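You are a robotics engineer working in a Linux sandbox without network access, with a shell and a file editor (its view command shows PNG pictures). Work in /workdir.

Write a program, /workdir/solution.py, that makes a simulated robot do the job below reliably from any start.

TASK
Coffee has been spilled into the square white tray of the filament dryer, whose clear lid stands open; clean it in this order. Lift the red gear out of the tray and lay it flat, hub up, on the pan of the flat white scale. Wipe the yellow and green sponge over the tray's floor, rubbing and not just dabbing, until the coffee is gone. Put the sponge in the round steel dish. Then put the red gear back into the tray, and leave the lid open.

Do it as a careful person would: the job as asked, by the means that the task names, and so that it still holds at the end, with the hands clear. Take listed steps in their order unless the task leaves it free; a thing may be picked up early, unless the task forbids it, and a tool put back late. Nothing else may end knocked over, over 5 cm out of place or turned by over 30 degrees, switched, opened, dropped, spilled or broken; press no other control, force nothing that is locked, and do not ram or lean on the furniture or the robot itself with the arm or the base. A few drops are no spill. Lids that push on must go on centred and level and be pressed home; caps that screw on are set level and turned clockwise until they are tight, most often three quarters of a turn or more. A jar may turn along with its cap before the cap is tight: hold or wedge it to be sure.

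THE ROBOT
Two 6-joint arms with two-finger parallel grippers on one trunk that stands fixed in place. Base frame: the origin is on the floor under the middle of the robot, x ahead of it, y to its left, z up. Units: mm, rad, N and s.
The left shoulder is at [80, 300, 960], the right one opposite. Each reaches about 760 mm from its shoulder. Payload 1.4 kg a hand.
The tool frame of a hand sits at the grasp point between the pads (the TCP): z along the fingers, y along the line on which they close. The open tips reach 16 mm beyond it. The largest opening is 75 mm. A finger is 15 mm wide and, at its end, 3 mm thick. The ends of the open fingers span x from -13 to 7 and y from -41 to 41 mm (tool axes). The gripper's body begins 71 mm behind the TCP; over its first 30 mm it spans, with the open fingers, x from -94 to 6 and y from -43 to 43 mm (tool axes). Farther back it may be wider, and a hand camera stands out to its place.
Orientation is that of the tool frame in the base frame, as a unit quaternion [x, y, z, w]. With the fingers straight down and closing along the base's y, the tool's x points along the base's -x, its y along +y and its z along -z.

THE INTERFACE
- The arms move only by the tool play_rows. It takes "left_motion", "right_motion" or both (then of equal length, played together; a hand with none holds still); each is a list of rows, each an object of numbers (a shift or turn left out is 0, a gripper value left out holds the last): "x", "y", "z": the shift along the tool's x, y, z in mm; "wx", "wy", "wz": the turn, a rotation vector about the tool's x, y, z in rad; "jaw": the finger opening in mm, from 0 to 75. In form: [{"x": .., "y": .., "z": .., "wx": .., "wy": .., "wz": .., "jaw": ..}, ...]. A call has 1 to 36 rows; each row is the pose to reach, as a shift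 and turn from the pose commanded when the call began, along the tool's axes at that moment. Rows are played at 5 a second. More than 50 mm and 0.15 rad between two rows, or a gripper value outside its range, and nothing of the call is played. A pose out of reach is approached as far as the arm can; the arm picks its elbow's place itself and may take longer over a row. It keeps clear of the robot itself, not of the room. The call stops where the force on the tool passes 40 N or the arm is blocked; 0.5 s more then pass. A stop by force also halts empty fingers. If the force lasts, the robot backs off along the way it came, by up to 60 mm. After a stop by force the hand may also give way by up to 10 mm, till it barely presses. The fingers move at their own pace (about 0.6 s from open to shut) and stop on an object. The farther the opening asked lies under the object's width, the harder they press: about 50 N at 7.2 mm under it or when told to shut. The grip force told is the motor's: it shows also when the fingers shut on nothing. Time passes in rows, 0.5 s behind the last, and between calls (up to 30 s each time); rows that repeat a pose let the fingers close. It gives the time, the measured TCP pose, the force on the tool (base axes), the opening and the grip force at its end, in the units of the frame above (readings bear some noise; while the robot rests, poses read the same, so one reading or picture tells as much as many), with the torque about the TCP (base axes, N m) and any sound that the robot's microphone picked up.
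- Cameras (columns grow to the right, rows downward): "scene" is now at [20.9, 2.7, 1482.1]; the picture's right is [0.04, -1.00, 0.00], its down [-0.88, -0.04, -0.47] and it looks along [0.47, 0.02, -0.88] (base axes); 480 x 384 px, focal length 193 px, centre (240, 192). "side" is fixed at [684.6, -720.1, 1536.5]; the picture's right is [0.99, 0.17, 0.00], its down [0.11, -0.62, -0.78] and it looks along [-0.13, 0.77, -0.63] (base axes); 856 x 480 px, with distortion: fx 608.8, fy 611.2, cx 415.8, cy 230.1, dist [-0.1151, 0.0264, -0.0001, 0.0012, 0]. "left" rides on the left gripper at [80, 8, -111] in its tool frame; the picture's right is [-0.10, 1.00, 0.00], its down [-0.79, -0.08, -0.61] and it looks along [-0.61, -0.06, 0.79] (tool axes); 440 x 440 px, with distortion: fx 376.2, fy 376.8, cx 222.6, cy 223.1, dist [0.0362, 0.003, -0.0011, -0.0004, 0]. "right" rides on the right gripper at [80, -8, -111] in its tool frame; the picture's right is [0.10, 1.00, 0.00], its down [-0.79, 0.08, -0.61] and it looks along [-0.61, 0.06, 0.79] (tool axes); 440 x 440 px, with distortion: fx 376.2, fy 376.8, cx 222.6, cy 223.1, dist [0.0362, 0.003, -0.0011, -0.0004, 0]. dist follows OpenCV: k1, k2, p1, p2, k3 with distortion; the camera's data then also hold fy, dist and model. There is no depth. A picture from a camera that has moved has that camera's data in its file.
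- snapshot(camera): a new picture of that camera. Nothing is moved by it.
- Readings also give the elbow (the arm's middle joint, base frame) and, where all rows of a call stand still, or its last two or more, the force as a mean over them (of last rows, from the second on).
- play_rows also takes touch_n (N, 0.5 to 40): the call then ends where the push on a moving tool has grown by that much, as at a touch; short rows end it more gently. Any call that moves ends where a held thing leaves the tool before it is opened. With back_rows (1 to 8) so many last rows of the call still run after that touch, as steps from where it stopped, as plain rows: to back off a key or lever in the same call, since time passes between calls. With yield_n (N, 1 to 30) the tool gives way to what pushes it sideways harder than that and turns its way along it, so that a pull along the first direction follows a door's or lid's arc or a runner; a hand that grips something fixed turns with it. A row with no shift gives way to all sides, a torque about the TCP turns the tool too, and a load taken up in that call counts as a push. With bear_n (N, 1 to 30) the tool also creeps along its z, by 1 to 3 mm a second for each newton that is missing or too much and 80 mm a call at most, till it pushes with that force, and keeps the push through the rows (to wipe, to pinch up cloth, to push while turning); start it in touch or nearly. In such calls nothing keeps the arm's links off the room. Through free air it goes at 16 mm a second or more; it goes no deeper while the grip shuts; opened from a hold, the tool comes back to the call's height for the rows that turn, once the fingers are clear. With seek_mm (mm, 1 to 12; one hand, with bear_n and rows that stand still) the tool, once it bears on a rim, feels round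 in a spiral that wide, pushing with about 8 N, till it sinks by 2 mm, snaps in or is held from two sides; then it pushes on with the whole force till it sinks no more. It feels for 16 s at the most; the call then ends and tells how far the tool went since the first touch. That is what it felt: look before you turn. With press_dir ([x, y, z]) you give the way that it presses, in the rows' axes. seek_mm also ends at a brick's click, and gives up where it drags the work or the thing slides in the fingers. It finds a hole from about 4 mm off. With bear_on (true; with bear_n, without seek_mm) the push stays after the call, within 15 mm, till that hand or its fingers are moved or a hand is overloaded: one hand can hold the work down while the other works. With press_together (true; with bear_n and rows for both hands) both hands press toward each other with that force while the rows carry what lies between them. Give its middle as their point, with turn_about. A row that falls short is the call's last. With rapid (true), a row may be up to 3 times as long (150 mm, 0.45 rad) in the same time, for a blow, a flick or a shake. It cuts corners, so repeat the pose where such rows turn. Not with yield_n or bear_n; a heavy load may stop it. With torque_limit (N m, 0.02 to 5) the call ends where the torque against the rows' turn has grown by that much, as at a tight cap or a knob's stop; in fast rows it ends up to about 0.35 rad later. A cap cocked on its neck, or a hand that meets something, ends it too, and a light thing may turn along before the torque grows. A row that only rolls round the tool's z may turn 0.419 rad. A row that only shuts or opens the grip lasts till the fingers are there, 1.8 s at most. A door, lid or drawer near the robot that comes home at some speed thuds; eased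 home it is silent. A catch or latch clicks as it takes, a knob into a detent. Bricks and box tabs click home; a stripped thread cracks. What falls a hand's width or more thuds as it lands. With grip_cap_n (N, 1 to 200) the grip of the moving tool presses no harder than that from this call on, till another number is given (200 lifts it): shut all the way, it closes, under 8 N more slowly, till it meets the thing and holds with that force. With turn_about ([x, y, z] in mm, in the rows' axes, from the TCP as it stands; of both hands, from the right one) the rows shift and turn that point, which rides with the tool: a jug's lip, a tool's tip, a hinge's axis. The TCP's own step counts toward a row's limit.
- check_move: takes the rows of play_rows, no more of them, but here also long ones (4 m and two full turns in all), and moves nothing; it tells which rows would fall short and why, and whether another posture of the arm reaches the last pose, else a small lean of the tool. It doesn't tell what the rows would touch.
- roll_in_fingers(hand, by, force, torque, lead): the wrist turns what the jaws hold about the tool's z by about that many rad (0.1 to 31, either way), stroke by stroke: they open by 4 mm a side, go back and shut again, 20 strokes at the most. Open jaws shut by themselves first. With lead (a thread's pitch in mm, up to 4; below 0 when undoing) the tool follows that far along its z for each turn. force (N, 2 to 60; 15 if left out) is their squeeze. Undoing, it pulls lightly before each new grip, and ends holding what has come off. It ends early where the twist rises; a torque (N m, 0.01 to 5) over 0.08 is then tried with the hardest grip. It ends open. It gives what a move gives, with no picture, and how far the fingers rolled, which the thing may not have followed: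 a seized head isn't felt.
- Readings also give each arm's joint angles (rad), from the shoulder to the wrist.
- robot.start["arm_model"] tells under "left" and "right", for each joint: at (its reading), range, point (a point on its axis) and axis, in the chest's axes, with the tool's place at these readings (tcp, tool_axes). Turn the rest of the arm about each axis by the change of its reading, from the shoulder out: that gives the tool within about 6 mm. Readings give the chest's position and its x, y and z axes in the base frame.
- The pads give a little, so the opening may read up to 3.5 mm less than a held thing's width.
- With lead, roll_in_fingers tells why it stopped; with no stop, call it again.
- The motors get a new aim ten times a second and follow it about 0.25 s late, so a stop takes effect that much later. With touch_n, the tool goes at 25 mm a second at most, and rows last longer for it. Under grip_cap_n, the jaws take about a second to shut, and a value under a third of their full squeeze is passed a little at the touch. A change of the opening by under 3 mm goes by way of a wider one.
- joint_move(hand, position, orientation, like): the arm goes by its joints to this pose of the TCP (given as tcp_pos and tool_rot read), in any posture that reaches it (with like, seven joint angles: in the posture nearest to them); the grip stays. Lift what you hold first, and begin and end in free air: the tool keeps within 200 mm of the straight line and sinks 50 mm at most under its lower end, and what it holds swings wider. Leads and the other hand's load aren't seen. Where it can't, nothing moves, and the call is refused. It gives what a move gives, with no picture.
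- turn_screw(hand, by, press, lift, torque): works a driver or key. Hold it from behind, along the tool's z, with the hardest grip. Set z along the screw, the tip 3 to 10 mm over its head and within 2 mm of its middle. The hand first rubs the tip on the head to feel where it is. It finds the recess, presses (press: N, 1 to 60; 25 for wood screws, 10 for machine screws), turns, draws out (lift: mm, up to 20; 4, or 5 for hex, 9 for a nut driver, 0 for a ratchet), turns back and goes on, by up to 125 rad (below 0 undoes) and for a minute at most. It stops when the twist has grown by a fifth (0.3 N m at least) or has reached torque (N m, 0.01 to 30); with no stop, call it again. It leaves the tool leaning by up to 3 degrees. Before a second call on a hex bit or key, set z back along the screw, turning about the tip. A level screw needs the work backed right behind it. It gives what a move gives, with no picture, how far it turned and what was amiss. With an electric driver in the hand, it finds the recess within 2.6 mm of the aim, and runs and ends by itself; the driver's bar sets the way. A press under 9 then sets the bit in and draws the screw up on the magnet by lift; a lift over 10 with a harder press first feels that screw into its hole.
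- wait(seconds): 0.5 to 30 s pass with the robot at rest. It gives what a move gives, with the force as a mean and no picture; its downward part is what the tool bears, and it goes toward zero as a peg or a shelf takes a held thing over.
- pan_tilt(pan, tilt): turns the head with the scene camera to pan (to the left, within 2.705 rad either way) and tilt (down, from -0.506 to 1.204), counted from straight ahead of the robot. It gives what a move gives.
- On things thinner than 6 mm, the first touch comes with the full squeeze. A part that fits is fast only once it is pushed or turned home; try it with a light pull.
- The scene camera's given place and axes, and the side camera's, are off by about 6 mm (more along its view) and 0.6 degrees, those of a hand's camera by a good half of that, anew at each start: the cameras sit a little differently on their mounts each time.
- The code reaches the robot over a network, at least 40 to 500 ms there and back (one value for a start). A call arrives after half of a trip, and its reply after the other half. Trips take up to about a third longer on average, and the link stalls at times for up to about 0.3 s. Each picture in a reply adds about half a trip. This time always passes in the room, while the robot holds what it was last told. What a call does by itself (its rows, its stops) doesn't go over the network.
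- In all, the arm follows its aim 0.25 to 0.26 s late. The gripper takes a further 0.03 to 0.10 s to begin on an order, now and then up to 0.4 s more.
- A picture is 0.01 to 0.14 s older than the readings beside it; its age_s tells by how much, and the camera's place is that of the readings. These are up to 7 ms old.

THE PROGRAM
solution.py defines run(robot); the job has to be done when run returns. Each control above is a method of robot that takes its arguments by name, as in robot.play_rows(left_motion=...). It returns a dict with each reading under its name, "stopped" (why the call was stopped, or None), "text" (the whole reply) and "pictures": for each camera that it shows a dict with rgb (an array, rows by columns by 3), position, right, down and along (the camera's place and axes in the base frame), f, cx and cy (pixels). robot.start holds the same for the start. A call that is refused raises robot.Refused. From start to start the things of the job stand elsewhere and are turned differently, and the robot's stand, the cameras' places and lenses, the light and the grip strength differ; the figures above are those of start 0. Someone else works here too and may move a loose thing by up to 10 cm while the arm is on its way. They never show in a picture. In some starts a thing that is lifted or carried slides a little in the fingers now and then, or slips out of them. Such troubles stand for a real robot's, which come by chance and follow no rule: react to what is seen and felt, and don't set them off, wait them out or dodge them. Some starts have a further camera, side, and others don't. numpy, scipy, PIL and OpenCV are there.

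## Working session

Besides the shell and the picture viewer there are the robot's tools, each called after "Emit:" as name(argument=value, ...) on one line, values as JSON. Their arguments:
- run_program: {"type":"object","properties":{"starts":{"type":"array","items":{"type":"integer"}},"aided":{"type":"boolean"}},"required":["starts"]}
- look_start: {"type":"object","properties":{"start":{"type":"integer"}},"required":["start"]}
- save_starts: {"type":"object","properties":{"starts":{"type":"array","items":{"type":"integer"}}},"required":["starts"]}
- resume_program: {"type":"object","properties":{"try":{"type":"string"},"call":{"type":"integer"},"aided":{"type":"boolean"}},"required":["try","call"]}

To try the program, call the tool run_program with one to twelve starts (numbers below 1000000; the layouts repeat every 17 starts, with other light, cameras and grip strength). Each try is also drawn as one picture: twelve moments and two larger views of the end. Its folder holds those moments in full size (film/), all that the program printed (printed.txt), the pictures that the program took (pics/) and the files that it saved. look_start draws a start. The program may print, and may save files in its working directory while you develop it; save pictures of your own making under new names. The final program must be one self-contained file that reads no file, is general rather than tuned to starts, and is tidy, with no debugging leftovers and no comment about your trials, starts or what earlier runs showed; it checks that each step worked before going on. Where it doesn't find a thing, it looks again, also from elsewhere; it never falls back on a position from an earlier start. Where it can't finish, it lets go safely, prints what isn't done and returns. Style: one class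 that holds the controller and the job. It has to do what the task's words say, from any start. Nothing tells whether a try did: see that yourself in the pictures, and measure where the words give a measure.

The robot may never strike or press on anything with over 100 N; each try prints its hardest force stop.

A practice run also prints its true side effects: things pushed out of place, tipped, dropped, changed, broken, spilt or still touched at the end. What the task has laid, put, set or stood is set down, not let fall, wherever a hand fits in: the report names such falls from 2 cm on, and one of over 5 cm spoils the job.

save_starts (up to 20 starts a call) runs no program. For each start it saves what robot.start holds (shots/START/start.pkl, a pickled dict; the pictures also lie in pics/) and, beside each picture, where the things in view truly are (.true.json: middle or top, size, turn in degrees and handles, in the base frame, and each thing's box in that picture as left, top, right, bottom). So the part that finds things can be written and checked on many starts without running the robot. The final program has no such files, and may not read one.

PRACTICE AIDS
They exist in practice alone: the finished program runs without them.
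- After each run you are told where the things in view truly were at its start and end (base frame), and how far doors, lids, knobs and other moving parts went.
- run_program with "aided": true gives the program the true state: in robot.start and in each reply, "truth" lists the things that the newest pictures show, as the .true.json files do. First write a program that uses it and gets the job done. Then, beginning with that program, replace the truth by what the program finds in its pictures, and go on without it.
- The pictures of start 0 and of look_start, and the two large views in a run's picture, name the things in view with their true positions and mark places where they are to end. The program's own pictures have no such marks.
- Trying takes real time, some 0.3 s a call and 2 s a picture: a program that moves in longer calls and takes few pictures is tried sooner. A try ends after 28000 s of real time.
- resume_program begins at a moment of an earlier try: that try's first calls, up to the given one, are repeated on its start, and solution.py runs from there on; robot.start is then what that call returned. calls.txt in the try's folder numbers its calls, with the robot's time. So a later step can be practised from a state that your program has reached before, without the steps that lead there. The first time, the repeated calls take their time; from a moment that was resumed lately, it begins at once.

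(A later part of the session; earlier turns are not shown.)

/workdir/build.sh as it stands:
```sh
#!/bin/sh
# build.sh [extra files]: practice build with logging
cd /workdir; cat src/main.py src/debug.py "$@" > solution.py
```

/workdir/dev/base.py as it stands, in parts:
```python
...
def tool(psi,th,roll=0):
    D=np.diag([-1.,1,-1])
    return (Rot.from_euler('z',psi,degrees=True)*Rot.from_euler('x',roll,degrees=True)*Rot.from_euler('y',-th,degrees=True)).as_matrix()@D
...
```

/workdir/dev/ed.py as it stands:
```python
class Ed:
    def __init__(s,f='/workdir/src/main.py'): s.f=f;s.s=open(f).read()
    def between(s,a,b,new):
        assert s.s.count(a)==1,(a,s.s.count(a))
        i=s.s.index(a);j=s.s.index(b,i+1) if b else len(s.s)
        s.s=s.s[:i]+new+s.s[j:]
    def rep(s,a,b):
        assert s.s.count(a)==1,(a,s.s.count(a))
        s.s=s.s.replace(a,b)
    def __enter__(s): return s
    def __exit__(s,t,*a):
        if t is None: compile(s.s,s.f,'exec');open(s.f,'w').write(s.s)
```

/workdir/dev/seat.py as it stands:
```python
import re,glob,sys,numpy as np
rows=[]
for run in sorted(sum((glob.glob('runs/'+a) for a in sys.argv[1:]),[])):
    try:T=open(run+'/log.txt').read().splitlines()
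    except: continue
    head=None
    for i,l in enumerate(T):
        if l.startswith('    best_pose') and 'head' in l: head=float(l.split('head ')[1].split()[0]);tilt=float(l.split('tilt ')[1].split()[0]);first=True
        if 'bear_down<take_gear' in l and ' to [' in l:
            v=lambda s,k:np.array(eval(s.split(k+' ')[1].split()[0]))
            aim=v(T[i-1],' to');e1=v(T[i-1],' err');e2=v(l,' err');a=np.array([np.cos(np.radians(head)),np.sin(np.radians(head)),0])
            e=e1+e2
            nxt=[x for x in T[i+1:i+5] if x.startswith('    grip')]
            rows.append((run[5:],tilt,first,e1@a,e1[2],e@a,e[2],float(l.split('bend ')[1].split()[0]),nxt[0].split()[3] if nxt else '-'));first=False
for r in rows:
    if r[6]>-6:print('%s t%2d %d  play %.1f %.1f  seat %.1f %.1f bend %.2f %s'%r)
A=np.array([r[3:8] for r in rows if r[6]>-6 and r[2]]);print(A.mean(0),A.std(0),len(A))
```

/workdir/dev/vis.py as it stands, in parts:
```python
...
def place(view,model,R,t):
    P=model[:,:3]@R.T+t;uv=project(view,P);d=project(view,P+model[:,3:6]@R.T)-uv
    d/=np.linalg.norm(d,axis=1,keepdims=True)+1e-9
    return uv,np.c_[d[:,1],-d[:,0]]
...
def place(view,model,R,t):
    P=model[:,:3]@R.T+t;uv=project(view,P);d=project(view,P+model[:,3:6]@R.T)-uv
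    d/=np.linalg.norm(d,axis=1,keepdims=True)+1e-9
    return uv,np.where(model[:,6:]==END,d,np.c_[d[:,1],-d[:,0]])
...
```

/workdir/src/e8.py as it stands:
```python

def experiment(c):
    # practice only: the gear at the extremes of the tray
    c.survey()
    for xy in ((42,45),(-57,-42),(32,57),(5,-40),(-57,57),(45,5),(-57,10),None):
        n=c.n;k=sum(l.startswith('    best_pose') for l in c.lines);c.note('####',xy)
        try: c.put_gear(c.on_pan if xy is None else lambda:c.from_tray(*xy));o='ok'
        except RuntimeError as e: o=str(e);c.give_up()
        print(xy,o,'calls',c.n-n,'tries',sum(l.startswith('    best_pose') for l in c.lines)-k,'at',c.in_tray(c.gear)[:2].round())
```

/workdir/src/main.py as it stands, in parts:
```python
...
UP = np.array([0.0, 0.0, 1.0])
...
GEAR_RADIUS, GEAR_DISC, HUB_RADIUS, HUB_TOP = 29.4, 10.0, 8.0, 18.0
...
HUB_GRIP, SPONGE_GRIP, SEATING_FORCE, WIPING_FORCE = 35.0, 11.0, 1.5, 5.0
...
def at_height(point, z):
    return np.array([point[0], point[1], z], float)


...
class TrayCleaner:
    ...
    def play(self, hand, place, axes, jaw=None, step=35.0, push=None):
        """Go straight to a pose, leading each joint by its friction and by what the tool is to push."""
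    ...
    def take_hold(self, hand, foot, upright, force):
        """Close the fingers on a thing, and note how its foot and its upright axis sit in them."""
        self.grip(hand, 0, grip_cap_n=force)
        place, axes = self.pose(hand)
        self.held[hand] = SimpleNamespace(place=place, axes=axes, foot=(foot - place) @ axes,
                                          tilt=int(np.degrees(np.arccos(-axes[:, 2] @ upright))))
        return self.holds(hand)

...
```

```bash
cd /workdir; cp src/main.py src/main_v7.py; cat > /tmp/e.py <<'E'
import sys;sys.path.insert(0,'dev')
from ed import Ed
with Ed() as e:
    e.rep("gear - axes @ [-1.0, 0.0, 9.5], gear[2]","gear - 9.5 * axes[:, 2], gear[2]")
    e.rep("range(12, 54, 2)","range(12, 58, 2)")
    e.rep("        heights = [24, 10, 0]\n","        heights, lead = [24, 10, 0], 1.3 * level[:, 0]\n")
    e.rep("""                if np.all(np.abs((tool - place) @ level) < (3.2, 7, 5.5)):
                    return self.take_hold(hand, self.gear, UP, HUB_GRIP)
                heights = [12, 0]
""","""                if np.all(np.abs((tool - place) @ level) < (3.2, 7, 5.5)):
                    return self.take_hold(hand, self.gear, UP, HUB_GRIP)
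                if tool[2] < place[2] - 0.75 * GEAR_DISC:
                    return False
                heights, lead = [12, 0], lead + 0.5 * at_height(place - tool, 0)
""")
    e.rep("self.play(hand, place, axes, step=4) and self.bear_down","self.play(hand, place + lead, axes, step=4) and self.bear_down")
E
python /tmp/e.py; ./build.sh src/e8.py; awk 'length>110' src/main.py
```

```text
(no output)
```

Emit:
run_program(starts=[30007,30012,30028,30021], aided=true)

```text
start 30007: the program ran to its end; ended at 297 s after 225 calls; force stops 0; side effects: none; picture: runs/025_start30007/film.png
truly, at the start (base frame, mm): printed gear middle [495.0, 134.0, 818.0], turned -45.0 degrees; parts scale pan top [320.0, 186.0, 778.0], turned -45.0 degrees; sponge middle [503.0, -204.0, 776.0]; marble dish middle [653.0, -118.0, 781.0], turned -150.0 degrees; dryer chamber top [495.0, 71.0, 809.0], turned -45.0 degrees; printer stop key middle [473.0, 388.0, 790.0], slid to -0.0 (shut 0.0, open 2.0); print key middle [448.0, 413.0, 790.0], slid to -0.0 (shut 0.0, open 2.0); printed bearing block middle [325.0, 382.0, 771.0], turned -45.0 degrees; parts scale middle [308.0, 173.0, 769.0], turned -45.0 degrees; build plate middle [453.0, 523.0, 847.0], turned -45.0 degrees; bed carriage middle [453.0, 523.0, 836.0], slid to 0.0 (shut 0.0, open 130.0); filament dryer lid middle [597.0, 172.0, 940.0], turned to 105.0 degrees (shut 0.0, open 105.0); filament dryer middle [495.0, 71.0, 802.0], turned -45.0 degrees; filament dryer switch middle [376.0, 51.0, 785.0], turned to -12.0 degrees (shut -12.0, open 12.0); filament printer middle [518.0, 557.0, 943.0], turned -45.0 degrees; lower guide tube middle [640.0, 486.0, 898.0]
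truly, at the end (base frame, mm): printed gear middle [327.0, 192.0, 787.0], turned -40.0 degrees; parts scale pan top [320.0, 186.0, 778.0], turned -45.0 degrees; sponge middle [503.0, -204.0, 776.0]; marble dish middle [653.0, -118.0, 781.0], turned -150.0 degrees; dryer chamber top [495.0, 71.0, 809.0], turned -45.0 degrees; printed bearing block middle [325.0, 382.0, 771.0], turned -45.0 degrees; parts scale middle [308.0, 173.0, 769.0], turned -45.0 degrees; print key middle [448.0, 413.0, 790.0], slid to -0.0 (shut 0.0, open 2.0); printer stop key middle [473.0, 388.0, 790.0], slid to -0.0 (shut 0.0, open 2.0); build plate middle [453.0, 523.0, 847.0], turned -45.0 degrees; bed carriage middle [453.0, 523.0, 836.0], slid to 0.0 (shut 0.0, open 130.0); filament spool middle [180.0, 534.0, 782.0], turned -25.0 degrees; parts scale tare button middle [286.0, 74.0, 779.0], slid to -0.0 (shut 0.0, open 2.0); print head cable middle [526.0, 492.0, 1094.0]; print head middle [495.0, 566.0, 1017.0], slid to 0.0 (shut -60.0, open 60.0); filament dryer switch middle [376.0, 51.0, 785.0], turned to -12.0 degrees (shut -12.0, open 12.0)
truly, parts that move: printer stop key slides from 0 (shut) to 2 (open) mm: -0 at the start, -0 to -0 on the way, -0 at the end; print key slides from 0 (shut) to 2 (open) mm: -0 at the start, -0 to -0 on the way, -0 at the end; bed carriage slides from 0 (shut) to 130 (open) mm: 0 at the start, 0 to 0 on the way, 0 at the end; filament dryer lid turns from 0 (shut) to 105 (open) degrees: 105 at the start, 105 to 105 on the way, 105 at the end; filament dryer switch turns from -12 (shut) to 12 (open) degrees: -12 at the start, -12 to -12 on the way, -12 at the end; print head slides from -60 (shut) to 60 (open) mm: 0 at the start, 0 to 0 on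 the way, 0 at the end; turntable switch turns from -12 (shut) to 12 (open) degrees: -12 at the start, -12 to -12 on the way, -12 at the end; turntable plate turns from 0 (shut) to 360 (open) degrees: 0 at the start, 0 to 0 on the way, 0 at the end
(42, 45) ok calls 23 tries 1 at [48. 40.]
(-57, -42) ok calls 23 tries 1 at [-54. -52.]
(32, 57) ok calls 23 tries 1 at [33. 53.]
(5, -40) ok calls 23 tries 1 at [  9. -48.]
(-57, 57) ok calls 37 tries 2 at [-53.  59.]
(45, 5) ok calls 23 tries 1 at [43.  4.]
(-57, 10) ok calls 23 tries 1 at [-49.   7.]
None ok calls 32 tries 1 at [-205.  -34.]

start 30012: the program ran to its end; ended at 273 s after 219 calls; force stops 0; side effects: none; picture: runs/025_start30012/film.png
truly, at the start (base frame, mm): printed gear middle [566.0, 64.0, 818.0], turned -45.0 degrees; parts scale pan top [391.0, 115.0, 778.0], turned -45.0 degrees; sponge middle [577.0, -257.0, 776.0]; marble dish middle [704.0, -129.0, 781.0], turned 133.0 degrees; dryer chamber top [566.0, 0.0, 809.0], turned -45.0 degrees; printed bearing block middle [396.0, 311.0, 771.0], turned -45.0 degrees; print key middle [519.0, 342.0, 790.0], slid to -0.0 (shut 0.0, open 2.0); printer stop key middle [544.0, 317.0, 790.0], slid to -0.0 (shut 0.0, open 2.0); build plate middle [523.0, 453.0, 847.0], turned -45.0 degrees; bed carriage middle [523.0, 453.0, 836.0], slid to 0.0 (shut 0.0, open 130.0); parts scale middle [378.0, 103.0, 769.0], turned -45.0 degrees; filament spool middle [251.0, 463.0, 782.0], turned -25.0 degrees; filament printer middle [588.0, 486.0, 943.0], turned -45.0 degrees; print head middle [566.0, 495.0, 1017.0], slid to 0.0 (shut -60.0, open 60.0); glue stick middle [343.0, 576.0, 808.0], turned -45.0 degrees; print head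 cable middle [597.0, 421.0, 1094.0]
truly, at the end (base frame, mm): printed gear middle [396.0, 108.0, 787.0], turned -38.0 degrees; parts scale pan top [391.0, 115.0, 778.0], turned -45.0 degrees; sponge middle [577.0, -257.0, 776.0]; marble dish middle [704.0, -129.0, 781.0], turned 133.0 degrees; dryer chamber top [566.0, 0.0, 809.0], turned -45.0 degrees; printed bearing block middle [396.0, 311.0, 771.0], turned -45.0 degrees; filament spool middle [251.0, 463.0, 782.0], turned -25.0 degrees; build plate middle [523.0, 453.0, 847.0], turned -45.0 degrees; bed carriage middle [523.0, 453.0, 836.0], slid to 0.0 (shut 0.0, open 130.0); glue stick middle [343.0, 576.0, 808.0], turned -45.0 degrees; parts scale middle [378.0, 103.0, 769.0], turned -45.0 degrees; print head middle [566.0, 495.0, 1017.0], slid to 0.0 (shut -60.0, open 60.0); print head cable middle [597.0, 421.0, 1094.0]; filament tube middle [546.0, 513.0, 1114.0]; printer gantry middle [576.0, 536.0, 1027.0], slid to 0.0 (shut 0.0, open 135.0); parts scale tare button middle [356.0, 3.0, 779.0], slid to -0.0 (shut 0.0, open 2.0)
truly, parts that move: print key slides from 0 (shut) to 2 (open) mm: -0 at the start, -0 to -0 on the way, -0 at the end; printer stop key slides from 0 (shut) to 2 (open) mm: -0 at the start, -0 to -0 on the way, -0 at the end; bed carriage slides from 0 (shut) to 130 (open) mm: 0 at the start, 0 to 0 on the way, 0 at the end; print head slides from -60 (shut) to 60 (open) mm: 0 at the start, 0 to 0 on the way, 0 at the end; parts scale tare button slides from 0 (shut) to 2 (open) mm: -0 at the start, -0 to -0 on the way, -0 at the end; printer switch turns from -12 (shut) to 12 (open) degrees: -12 at the start, -12 to -12 on the way, -12 at the end; filament dryer lid turns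 from 0 (shut) to 105 (open) degrees: 105 at the start, 105 to 105 on the way, 105 at the end; turntable switch turns from -12 (shut) to 12 (open) degrees: -12 at the start, -12 to -12 on the way, -12 at the end
(42, 45) ok calls 23 tries 1 at [42. 39.]
(-57, -42) ok calls 34 tries 2 at [-53. -45.]
(32, 57) ok calls 23 tries 1 at [27. 51.]
(5, -40) ok calls 24 tries 1 at [  4. -39.]
(-57, 57) ok calls 23 tries 1 at [-52.  52.]
(45, 5) ok calls 23 tries 1 at [47. -2.]
(-57, 10) ok calls 23 tries 1 at [-53.   5.]
None ok calls 28 tries 1 at [-196.  -51.]

start 30028: the program ran to its end; ended at 330 s after 213 calls; force stops 0; side effects: none; picture: runs/025_start30028/film.png
truly, at the start (base frame, mm): printed gear middle [636.0, 134.0, 818.0], turned -45.0 degrees; parts scale pan top [462.0, 186.0, 778.0], turned -45.0 degrees; sponge middle [646.0, -194.0, 776.0]; marble dish middle [795.0, -107.0, 781.0], turned 125.0 degrees; dryer chamber top [636.0, 71.0, 809.0], turned -45.0 degrees; parts scale tare button middle [427.0, 74.0, 779.0], slid to -0.0 (shut 0.0, open 2.0); parts scale middle [449.0, 173.0, 769.0], turned -45.0 degrees; filament dryer switch middle [517.0, 51.0, 785.0], turned to -12.0 degrees (shut -12.0, open 12.0); printed bearing block middle [467.0, 382.0, 771.0], turned -45.0 degrees
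truly, at the end (base frame, mm): printed gear middle [475.0, 178.0, 787.0], turned -44.0 degrees; parts scale pan top [462.0, 186.0, 778.0], turned -45.0 degrees; sponge middle [646.0, -194.0, 776.0]; marble dish middle [795.0, -107.0, 781.0], turned 125.0 degrees; dryer chamber top [636.0, 71.0, 809.0], turned -45.0 degrees; printed bearing block middle [467.0, 382.0, 771.0], turned -45.0 degrees; filament spool middle [322.0, 534.0, 782.0], turned -25.0 degrees; parts scale middle [449.0, 173.0, 769.0], turned -45.0 degrees; parts scale tare button middle [427.0, 74.0, 779.0], slid to -0.0 (shut 0.0, open 2.0); print key middle [590.0, 413.0, 790.0], slid to -0.0 (shut 0.0, open 2.0); printer stop key middle [614.0, 388.0, 790.0], slid to -0.0 (shut 0.0, open 2.0); glue stick middle [414.0, 647.0, 808.0], turned -45.0 degrees; build plate middle [594.0, 523.0, 847.0], turned -45.0 degrees; bed carriage middle [594.0, 523.0, 836.0], slid to 0.0 (shut 0.0, open 130.0); filament dryer switch middle [517.0, 51.0, 785.0], turned to -12.0 degrees (shut -12.0, open 12.0); print head middle [637.0, 566.0, 1017.0], slid to 0.0 (shut -60.0, open 60.0)
truly, parts that move: parts scale tare button slides from 0 (shut) to 2 (open) mm: -0 at the start, -0 to -0 on the way, -0 at the end; filament dryer switch turns from -12 (shut) to 12 (open) degrees: -12 at the start, -12 to -12 on the way, -12 at the end; print key slides from 0 (shut) to 2 (open) mm: -0 at the start, -0 to -0 on the way, -0 at the end; printer stop key slides from 0 (shut) to 2 (open) mm: -0 at the start, -0 to -0 on the way, -0 at the end; bed carriage slides from 0 (shut) to 130 (open) mm: 0 at the start, 0 to 0 on the way, 0 at the end; print head slides from -60 (shut) to 60 (open) mm: 0 at the start,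 0 to 0 on the way, 0 at the end; filament dryer lid turns from 0 (shut) to 105 (open) degrees: 105 at the start, 105 to 105 on the way, 105 at the end; turntable switch turns from -12 (shut) to 12 (open) degrees: -12 at the start, -12 to -12 on the way, -12 at the end
(42, 45) ok calls 23 tries 1 at [42. 45.]
(-57, -42) ok calls 24 tries 1 at [-51. -43.]
(32, 57) ok calls 23 tries 1 at [34. 54.]
(5, -40) ok calls 26 tries 1 at [ 12. -41.]
(-57, 57) ok calls 24 tries 1 at [-48.  55.]
(45, 5) ok calls 23 tries 1 at [45.  6.]
(-57, 10) ok calls 25 tries 1 at [-44.   9.]
None ok calls 27 tries 1 at [-188.  -39.]

start 30021: the program ran to its end; ended at 278 s after 219 calls; force stops 0; side effects: none; picture: runs/025_start30021/film.png
truly, at the start (base frame, mm): printed gear middle [601.0, 99.0, 818.0], turned -45.0 degrees; parts scale pan top [426.0, 151.0, 778.0], turned -45.0 degrees; sponge middle [531.0, -153.0, 776.0]; marble dish middle [700.0, -225.0, 781.0], turned 123.0 degrees; dryer chamber top [601.0, 35.0, 809.0], turned -45.0 degrees; printed bearing block middle [431.0, 346.0, 771.0], turned -45.0 degrees; print key middle [554.0, 378.0, 790.0], slid to -0.0 (shut 0.0, open 2.0); parts scale middle [414.0, 138.0, 769.0], turned -45.0 degrees; printer stop key middle [579.0, 353.0, 790.0], slid to -0.0 (shut 0.0, open 2.0); build plate middle [559.0, 488.0, 847.0], turned -45.0 degrees; filament spool middle [286.0, 499.0, 782.0], turned -25.0 degrees; bed carriage middle [559.0, 488.0, 836.0], slid to 0.0 (shut 0.0, open 130.0); parts scale tare button middle [392.0, 38.0, 779.0], slid to -0.0 (shut 0.0, open 2.0); glue stick middle [378.0, 612.0, 808.0], turned -45.0 degrees; filament printer middle [624.0, 522.0, 943.0], turned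 -45.0 degrees; print head middle [601.0, 531.0, 1017.0], slid to 0.0 (shut -60.0, open 60.0)
truly, at the end (base frame, mm): printed gear middle [435.0, 144.0, 787.0], turned -45.0 degrees; parts scale pan top [426.0, 151.0, 778.0], turned -45.0 degrees; sponge middle [531.0, -153.0, 776.0]; marble dish middle [700.0, -225.0, 781.0], turned 123.0 degrees; dryer chamber top [601.0, 35.0, 809.0], turned -45.0 degrees; printed bearing block middle [431.0, 346.0, 771.0], turned -45.0 degrees; filament spool middle [286.0, 499.0, 782.0], turned -25.0 degrees; parts scale middle [414.0, 138.0, 769.0], turned -45.0 degrees; build plate middle [559.0, 488.0, 847.0], turned -45.0 degrees; bed carriage middle [559.0, 488.0, 836.0], slid to 0.0 (shut 0.0, open 130.0); glue stick middle [378.0, 612.0, 808.0], turned -45.0 degrees; parts scale tare button middle [392.0, 38.0, 779.0], slid to -0.0 (shut 0.0, open 2.0); print head middle [601.0, 531.0, 1017.0], slid to 0.0 (shut -60.0, open 60.0); print head cable middle [632.0, 456.0, 1094.0]; filament tube middle [582.0, 548.0, 1114.0]; printer gantry middle [611.0, 572.0, 1027.0], slid to 0.0 (shut 0.0, open 135.0)
truly, parts that move: print key slides from 0 (shut) to 2 (open) mm: -0 at the start, -0 to -0 on the way, -0 at the end; printer stop key slides from 0 (shut) to 2 (open) mm: -0 at the start, -0 to -0 on the way, -0 at the end; bed carriage slides from 0 (shut) to 130 (open) mm: 0 at the start, 0 to 0 on the way, 0 at the end; parts scale tare button slides from 0 (shut) to 2 (open) mm: -0 at the start, -0 to -0 on the way, -0 at the end; print head slides from -60 (shut) to 60 (open) mm: 0 at the start, 0 to 0 on the way, 0 at the end; printer switch turns from -12 (shut) to 12 (open) degrees: -12 at the start, -12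 to -12 on the way, -12 at the end; filament dryer lid turns from 0 (shut) to 105 (open) degrees: 105 at the start, 105 to 105 on the way, 105 at the end; turntable switch turns from -12 (shut) to 12 (open) degrees: -12 at the start, -12 to -12 on the way, -12 at the end
(42, 45) ok calls 29 tries 2 at [52. 42.]
(-57, -42) ok calls 23 tries 1 at [-40. -39.]
(32, 57) ok calls 25 tries 1 at [45. 56.]
(5, -40) ok calls 23 tries 1 at [ 21. -33.]
(-57, 57) ok calls 28 tries 1 at [-45.  61.]
(45, 5) ok calls 23 tries 1 at [54.  7.]
(-57, 10) ok calls 23 tries 1 at [-43.   7.]
None ok calls 27 tries 1 at [-196.  -44.]
```

```bash
cd /workdir; python dev/seat.py '025*' | awk '{print}' | cut -c11-; awk '/####/{k++} k==5' runs/025_start30007/log.txt | cut -c1-170 | grep -v snap | head -40
```

```text
0007 t24 1  play -1.5 -0.9  seat -3.5 -3.1 bend 1.35 14.50
0007 t26 1  play 0.9 0.9  seat -1.3 -2.8 bend 0.79 14.30
0007 t24 1  play -0.7 -1.5  seat -1.1 -2.5 bend 1.57 14.80
0007 t24 1  play -0.4 0.6  seat -1.8 -2.2 bend 0.80 15.00
0007 t12 1  play -0.7 0.6  seat -4.6 -5.1 bend 0.80 -
0007 t22 1  play -2.0 -1.0  seat -2.3 -1.4 bend 1.29 14.60
0007 t22 1  play -1.5 -1.7  seat -3.3 -4.4 bend 0.79 14.70
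0007 t12 1  play -0.1 0.9  seat -4.7 -4.1 bend 1.17 -
0007 t12 0  play -0.4 0.0  seat -4.2 -4.6 bend 1.15 14.80
0012 t40 1  play 0.5 0.7  seat -0.4 -0.4 bend 1.24 14.70
0012 t38 1  play 0.1 0.0  seat 0.7 -1.0 bend 0.43 14.80
0012 t42 1  play 1.7 2.4  seat 1.0 1.8 bend 1.41 14.00
0012 t38 1  play 0.8 1.0  seat 1.3 -0.5 bend 0.43 14.80
0012 t28 1  play 2.2 4.5  seat -1.5 -1.6 bend 0.45 14.70
0012 t36 1  play -0.0 1.0  seat -1.4 -1.4 bend 1.13 14.50
0012 t38 1  play -0.5 0.6  seat -0.9 -0.5 bend 0.44 14.70
0012 t24 1  play -0.2 -1.8  seat -0.3 -2.4 bend 0.80 14.50
0021 t44 1  play 1.1 0.5  seat 0.4 -0.2 bend 1.37 14.70
0021 t46 1  play 0.0 2.4  seat -0.6 -0.6 bend 0.41 15.00
0021 t42 1  play 1.9 2.5  seat -0.4 -1.0 bend 1.36 14.60
0021 t46 1  play -0.3 1.0  seat -0.2 -0.1 bend 0.59 14.70
0021 t34 1  play 1.1 0.7  seat 0.3 -1.3 bend 0.48 -
0021 t34 0  play 0.4 -0.0  seat -2.9 -3.0 bend 0.51 14.70
0021 t42 1  play 0.7 1.5  seat 0.2 -0.1 bend 1.15 14.70
0021 t46 1  play -0.6 1.7  seat -0.5 0.8 bend 0.58 14.50
0021 t28 1  play 0.1 0.9  seat -0.8 -1.6 bend 0.81 14.40
0028 t52 1  play -0.3 0.6  seat -2.0 -2.4 bend 1.13 14.50
0028 t54 1  play 2.9 6.1  seat 0.9 0.2 bend 0.49 14.50
0028 t52 1  play 0.7 1.9  seat -2.0 -1.8 bend 1.44 14.50
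0028 t52 1  play 1.4 4.4  seat 0.4 0.5 bend 0.41 14.90
0028 t42 1  play 1.0 0.3  seat 0.6 -0.2 bend 0.64 14.50
0028 t50 1  play 0.7 1.8  seat -1.6 -2.3 bend 1.07 14.50
0028 t48 1  play 0.2 1.0  seat -1.1 0.3 bend 0.46 14.60
0028 t32 1  play 0.3 -0.1  seat 0.7 -0.5 bend 0.61 14.90
77  1.046875   -0.93005046 -1.309375    0.8715625 ] [1.05937128 1.68541248 1.52472533 1.52343349 0.37224916] 32
#### [-57,57]
    find gear [471.1,25.6,809.]
    best_pose 12.00 [469.7,27.,835.7] head -45.00 tilt 12.00 gap 18.27 bend 0.85
112 149.0s l take_gear<put_gear to [464.,33.,890.] d 338.00 err [-0.4,-0.5,-0.8] 0.20 F [-6.2,4.9,-0.8] jaw 35.50 0.10 bend 0.75 
    measure [470.3,23.4,813.5] [-0.,0.5,0.] 1.00 tool [5.,-1.3,76.6]
114 151.2s l take_gear<put_gear to [469.,25.,864.] d 27.00 err [-0.2,0.5,0.4] 0.30 F [-2.2,2.3,1.2] jaw 35.50 0.00 bend 0.75 
    measure [504.1,81.3,812.7] [-0.2,0.2,0.1] 0.57 tool [24.6,64.6,47.9]
116 152.9s l relax<let_go to [469.,25.,865.] d 0.00 err [0.,0.2,-0.5] 0.20 F [-3.1,1.2,0.8] jaw 35.50 0.10 bend 0.75 
    grip 117 36.00 35.50 0.00 [468.8,25.5,864.1] 
118 155.9s l rise<park to [469.,26.,890.] d 26.00 err [1.5,-0.7,4.2] 0.40 F [-0.9,2.2,-0.2] jaw 35.50 0.10 bend 0.63 
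119 158.8s l park<let_go to [294.,318.,956.] d 347.00 err [-1.2,0.1,0.6] 0.30 F [3.3,-1.5,0.4] jaw 35.50 0.00 bend 1.68 
    find gear [506.6,83.7,809.]
    best_pose 12.00 [505.2,85.1,835.7] head -45.00 tilt 12.00 gap 46.20 bend 0.82
121 162.3s l take_gear<put_gear to [500.,91.,890.] d 314.00 err [-0.,-0.9,-1.] 0.20 F [-7.3,2.9,-1.1] jaw 35.50 0.00 bend 0.71 
    measure [504.3,86.3,815.4] [-1.1,-0.2,-0.] 0.75 tool [9.4,1.1,73.6]
123 164.5s l take_gear<put_gear to [503.,88.,866.] d 24.00 err [-0.5,0.4,-1.3] 0.30 F [-1.3,0.6,1.8] jaw 35.50 0.10 bend 0.76 
    measure [505.4,85.3,814.] [-0.4,0.4,-0.] 0.96 tool [6.2,0.2,50.5]
125 166.5s l take_gear<put_gear to [504.,87.,851.] d 14.00 err [-0.5,0.2,-2.1] 0.40 F [0.1,-1.,1.4] jaw 35.50 0.00 bend 0.79 
    measure [505.6,85.3,813.4] [-0.5,0.2,-0.1] 0.86 tool [4.5,0.4,35.]
127 168.7s l take_gear<put_gear to [505.,86.,840.] d 9.00 err [-0.8,0.2,0.6] 0.60 F [-1.,1.6,0.7] jaw 35.50 0.10 bend 0.80 
128 170.2s l bear_down<take_gear to [504.,86.,841.] d 0.00 err [-3.9,1.6,-5.7] 1.30 F [-2.,0.6,1.3] jaw 35.50 0.20 bend 0.80 
    measure [505.4,84.4,811.9] [-0.4,-0.,-0.1] 0.85 tool [-1.6,1.6,23.7]
130 172.1s l take_gear<put_gear to [504.,86.,851.] d 16.00 err [0.6,-0.4,1.5] 0.20 F [5.9,-3.1,0.7] jaw 35.50 0.10 bend 0.78 
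    measure [506.,84.6,813.8] [-0.4,-0.1,-0.] 0.89 tool [6.5,0.3,37.7]
132 174.3s l take_gear<put_gear to [507.,84.,841.] d 12.00 err [-0.3,1.5,-2.4] 0.50 F [-1.2,0.6,0.] jaw 35.50 0.10 bend 0.79 
133 175.8s l bear_down<take_gear to [507.,86.,838.] d 0.00 err [-1.8,1.1,-3.6] 0.60 F [2.5,-1.,2.9] jaw 35.50 0.10 bend 0.79 
    measure [506.7,86.4,811.9] [-0.2,-0.1,-0.1] 0.88 tool [3.2,1.1,22.4]
    grip 135 0 14.70 30.30 [505.4,87.2,834.5] 
136 180.3s l rise<carry to [505.,87.,890.] d 55.00 err [1.2,0.6,-1.9] 0.20 F [-4.6,2.4,-1.4] jaw 14.70 30.00 bend 0.60 
137 181.9s l carry<lay_gear to [497.,146.,890.] d 59.00 err [0.1,0.4,-1.1] 0.40 F [5.6,-3.,0.4] jaw 14.70 30.50 bend 0.88 
139 184.2s l set_down<lay_gear to [497.,146.,848.] d 41.00 err [-1.1,0.1,-0.5] 0.50 F [0.1,-0.5,1.8] jaw 14.70 30.30 bend 1.00 
140 186.1s l touch_down<set_down to [497.,146.,824.] d 24.00 err [-0.4,-0.1,9.7] 0.50 F [3.1,-1.3,6.3] jaw 14.70 30.30 bend 1.03 
141 187.6s l relax<touch_down to [497.,146.,833.] d 0.00 err [-0.4,0.3,0.6] 0.00 F [-0.4,0.,2.4] jaw 14.70 30.30 bend 1.03 
    set_down True rest 2.31
    grip 144 36.00 35.90 0.00 [495.9,146.3,833.8] 
145 191.5s l rise<park to [496.,146.,890.] d 56.00 err [-0.4,0.9,-1.] 0.50 F [-1.2,-0.3,-1.7] jaw 36.00 0.00 bend 0.87 
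146 194.2s l park<let_go to [294.,318.,956.] d 272.00 err [-0.6,-0.9,2.1] 0.30 F [-1.,0.3,-0.7] jaw 36.00 0.10 bend 1.66 
    find gear [502.8,144.6,809.]
```

```bash
cd /workdir; cp src/main.py src/main_v8.py; ./build.sh
```

```text
(no output)
```

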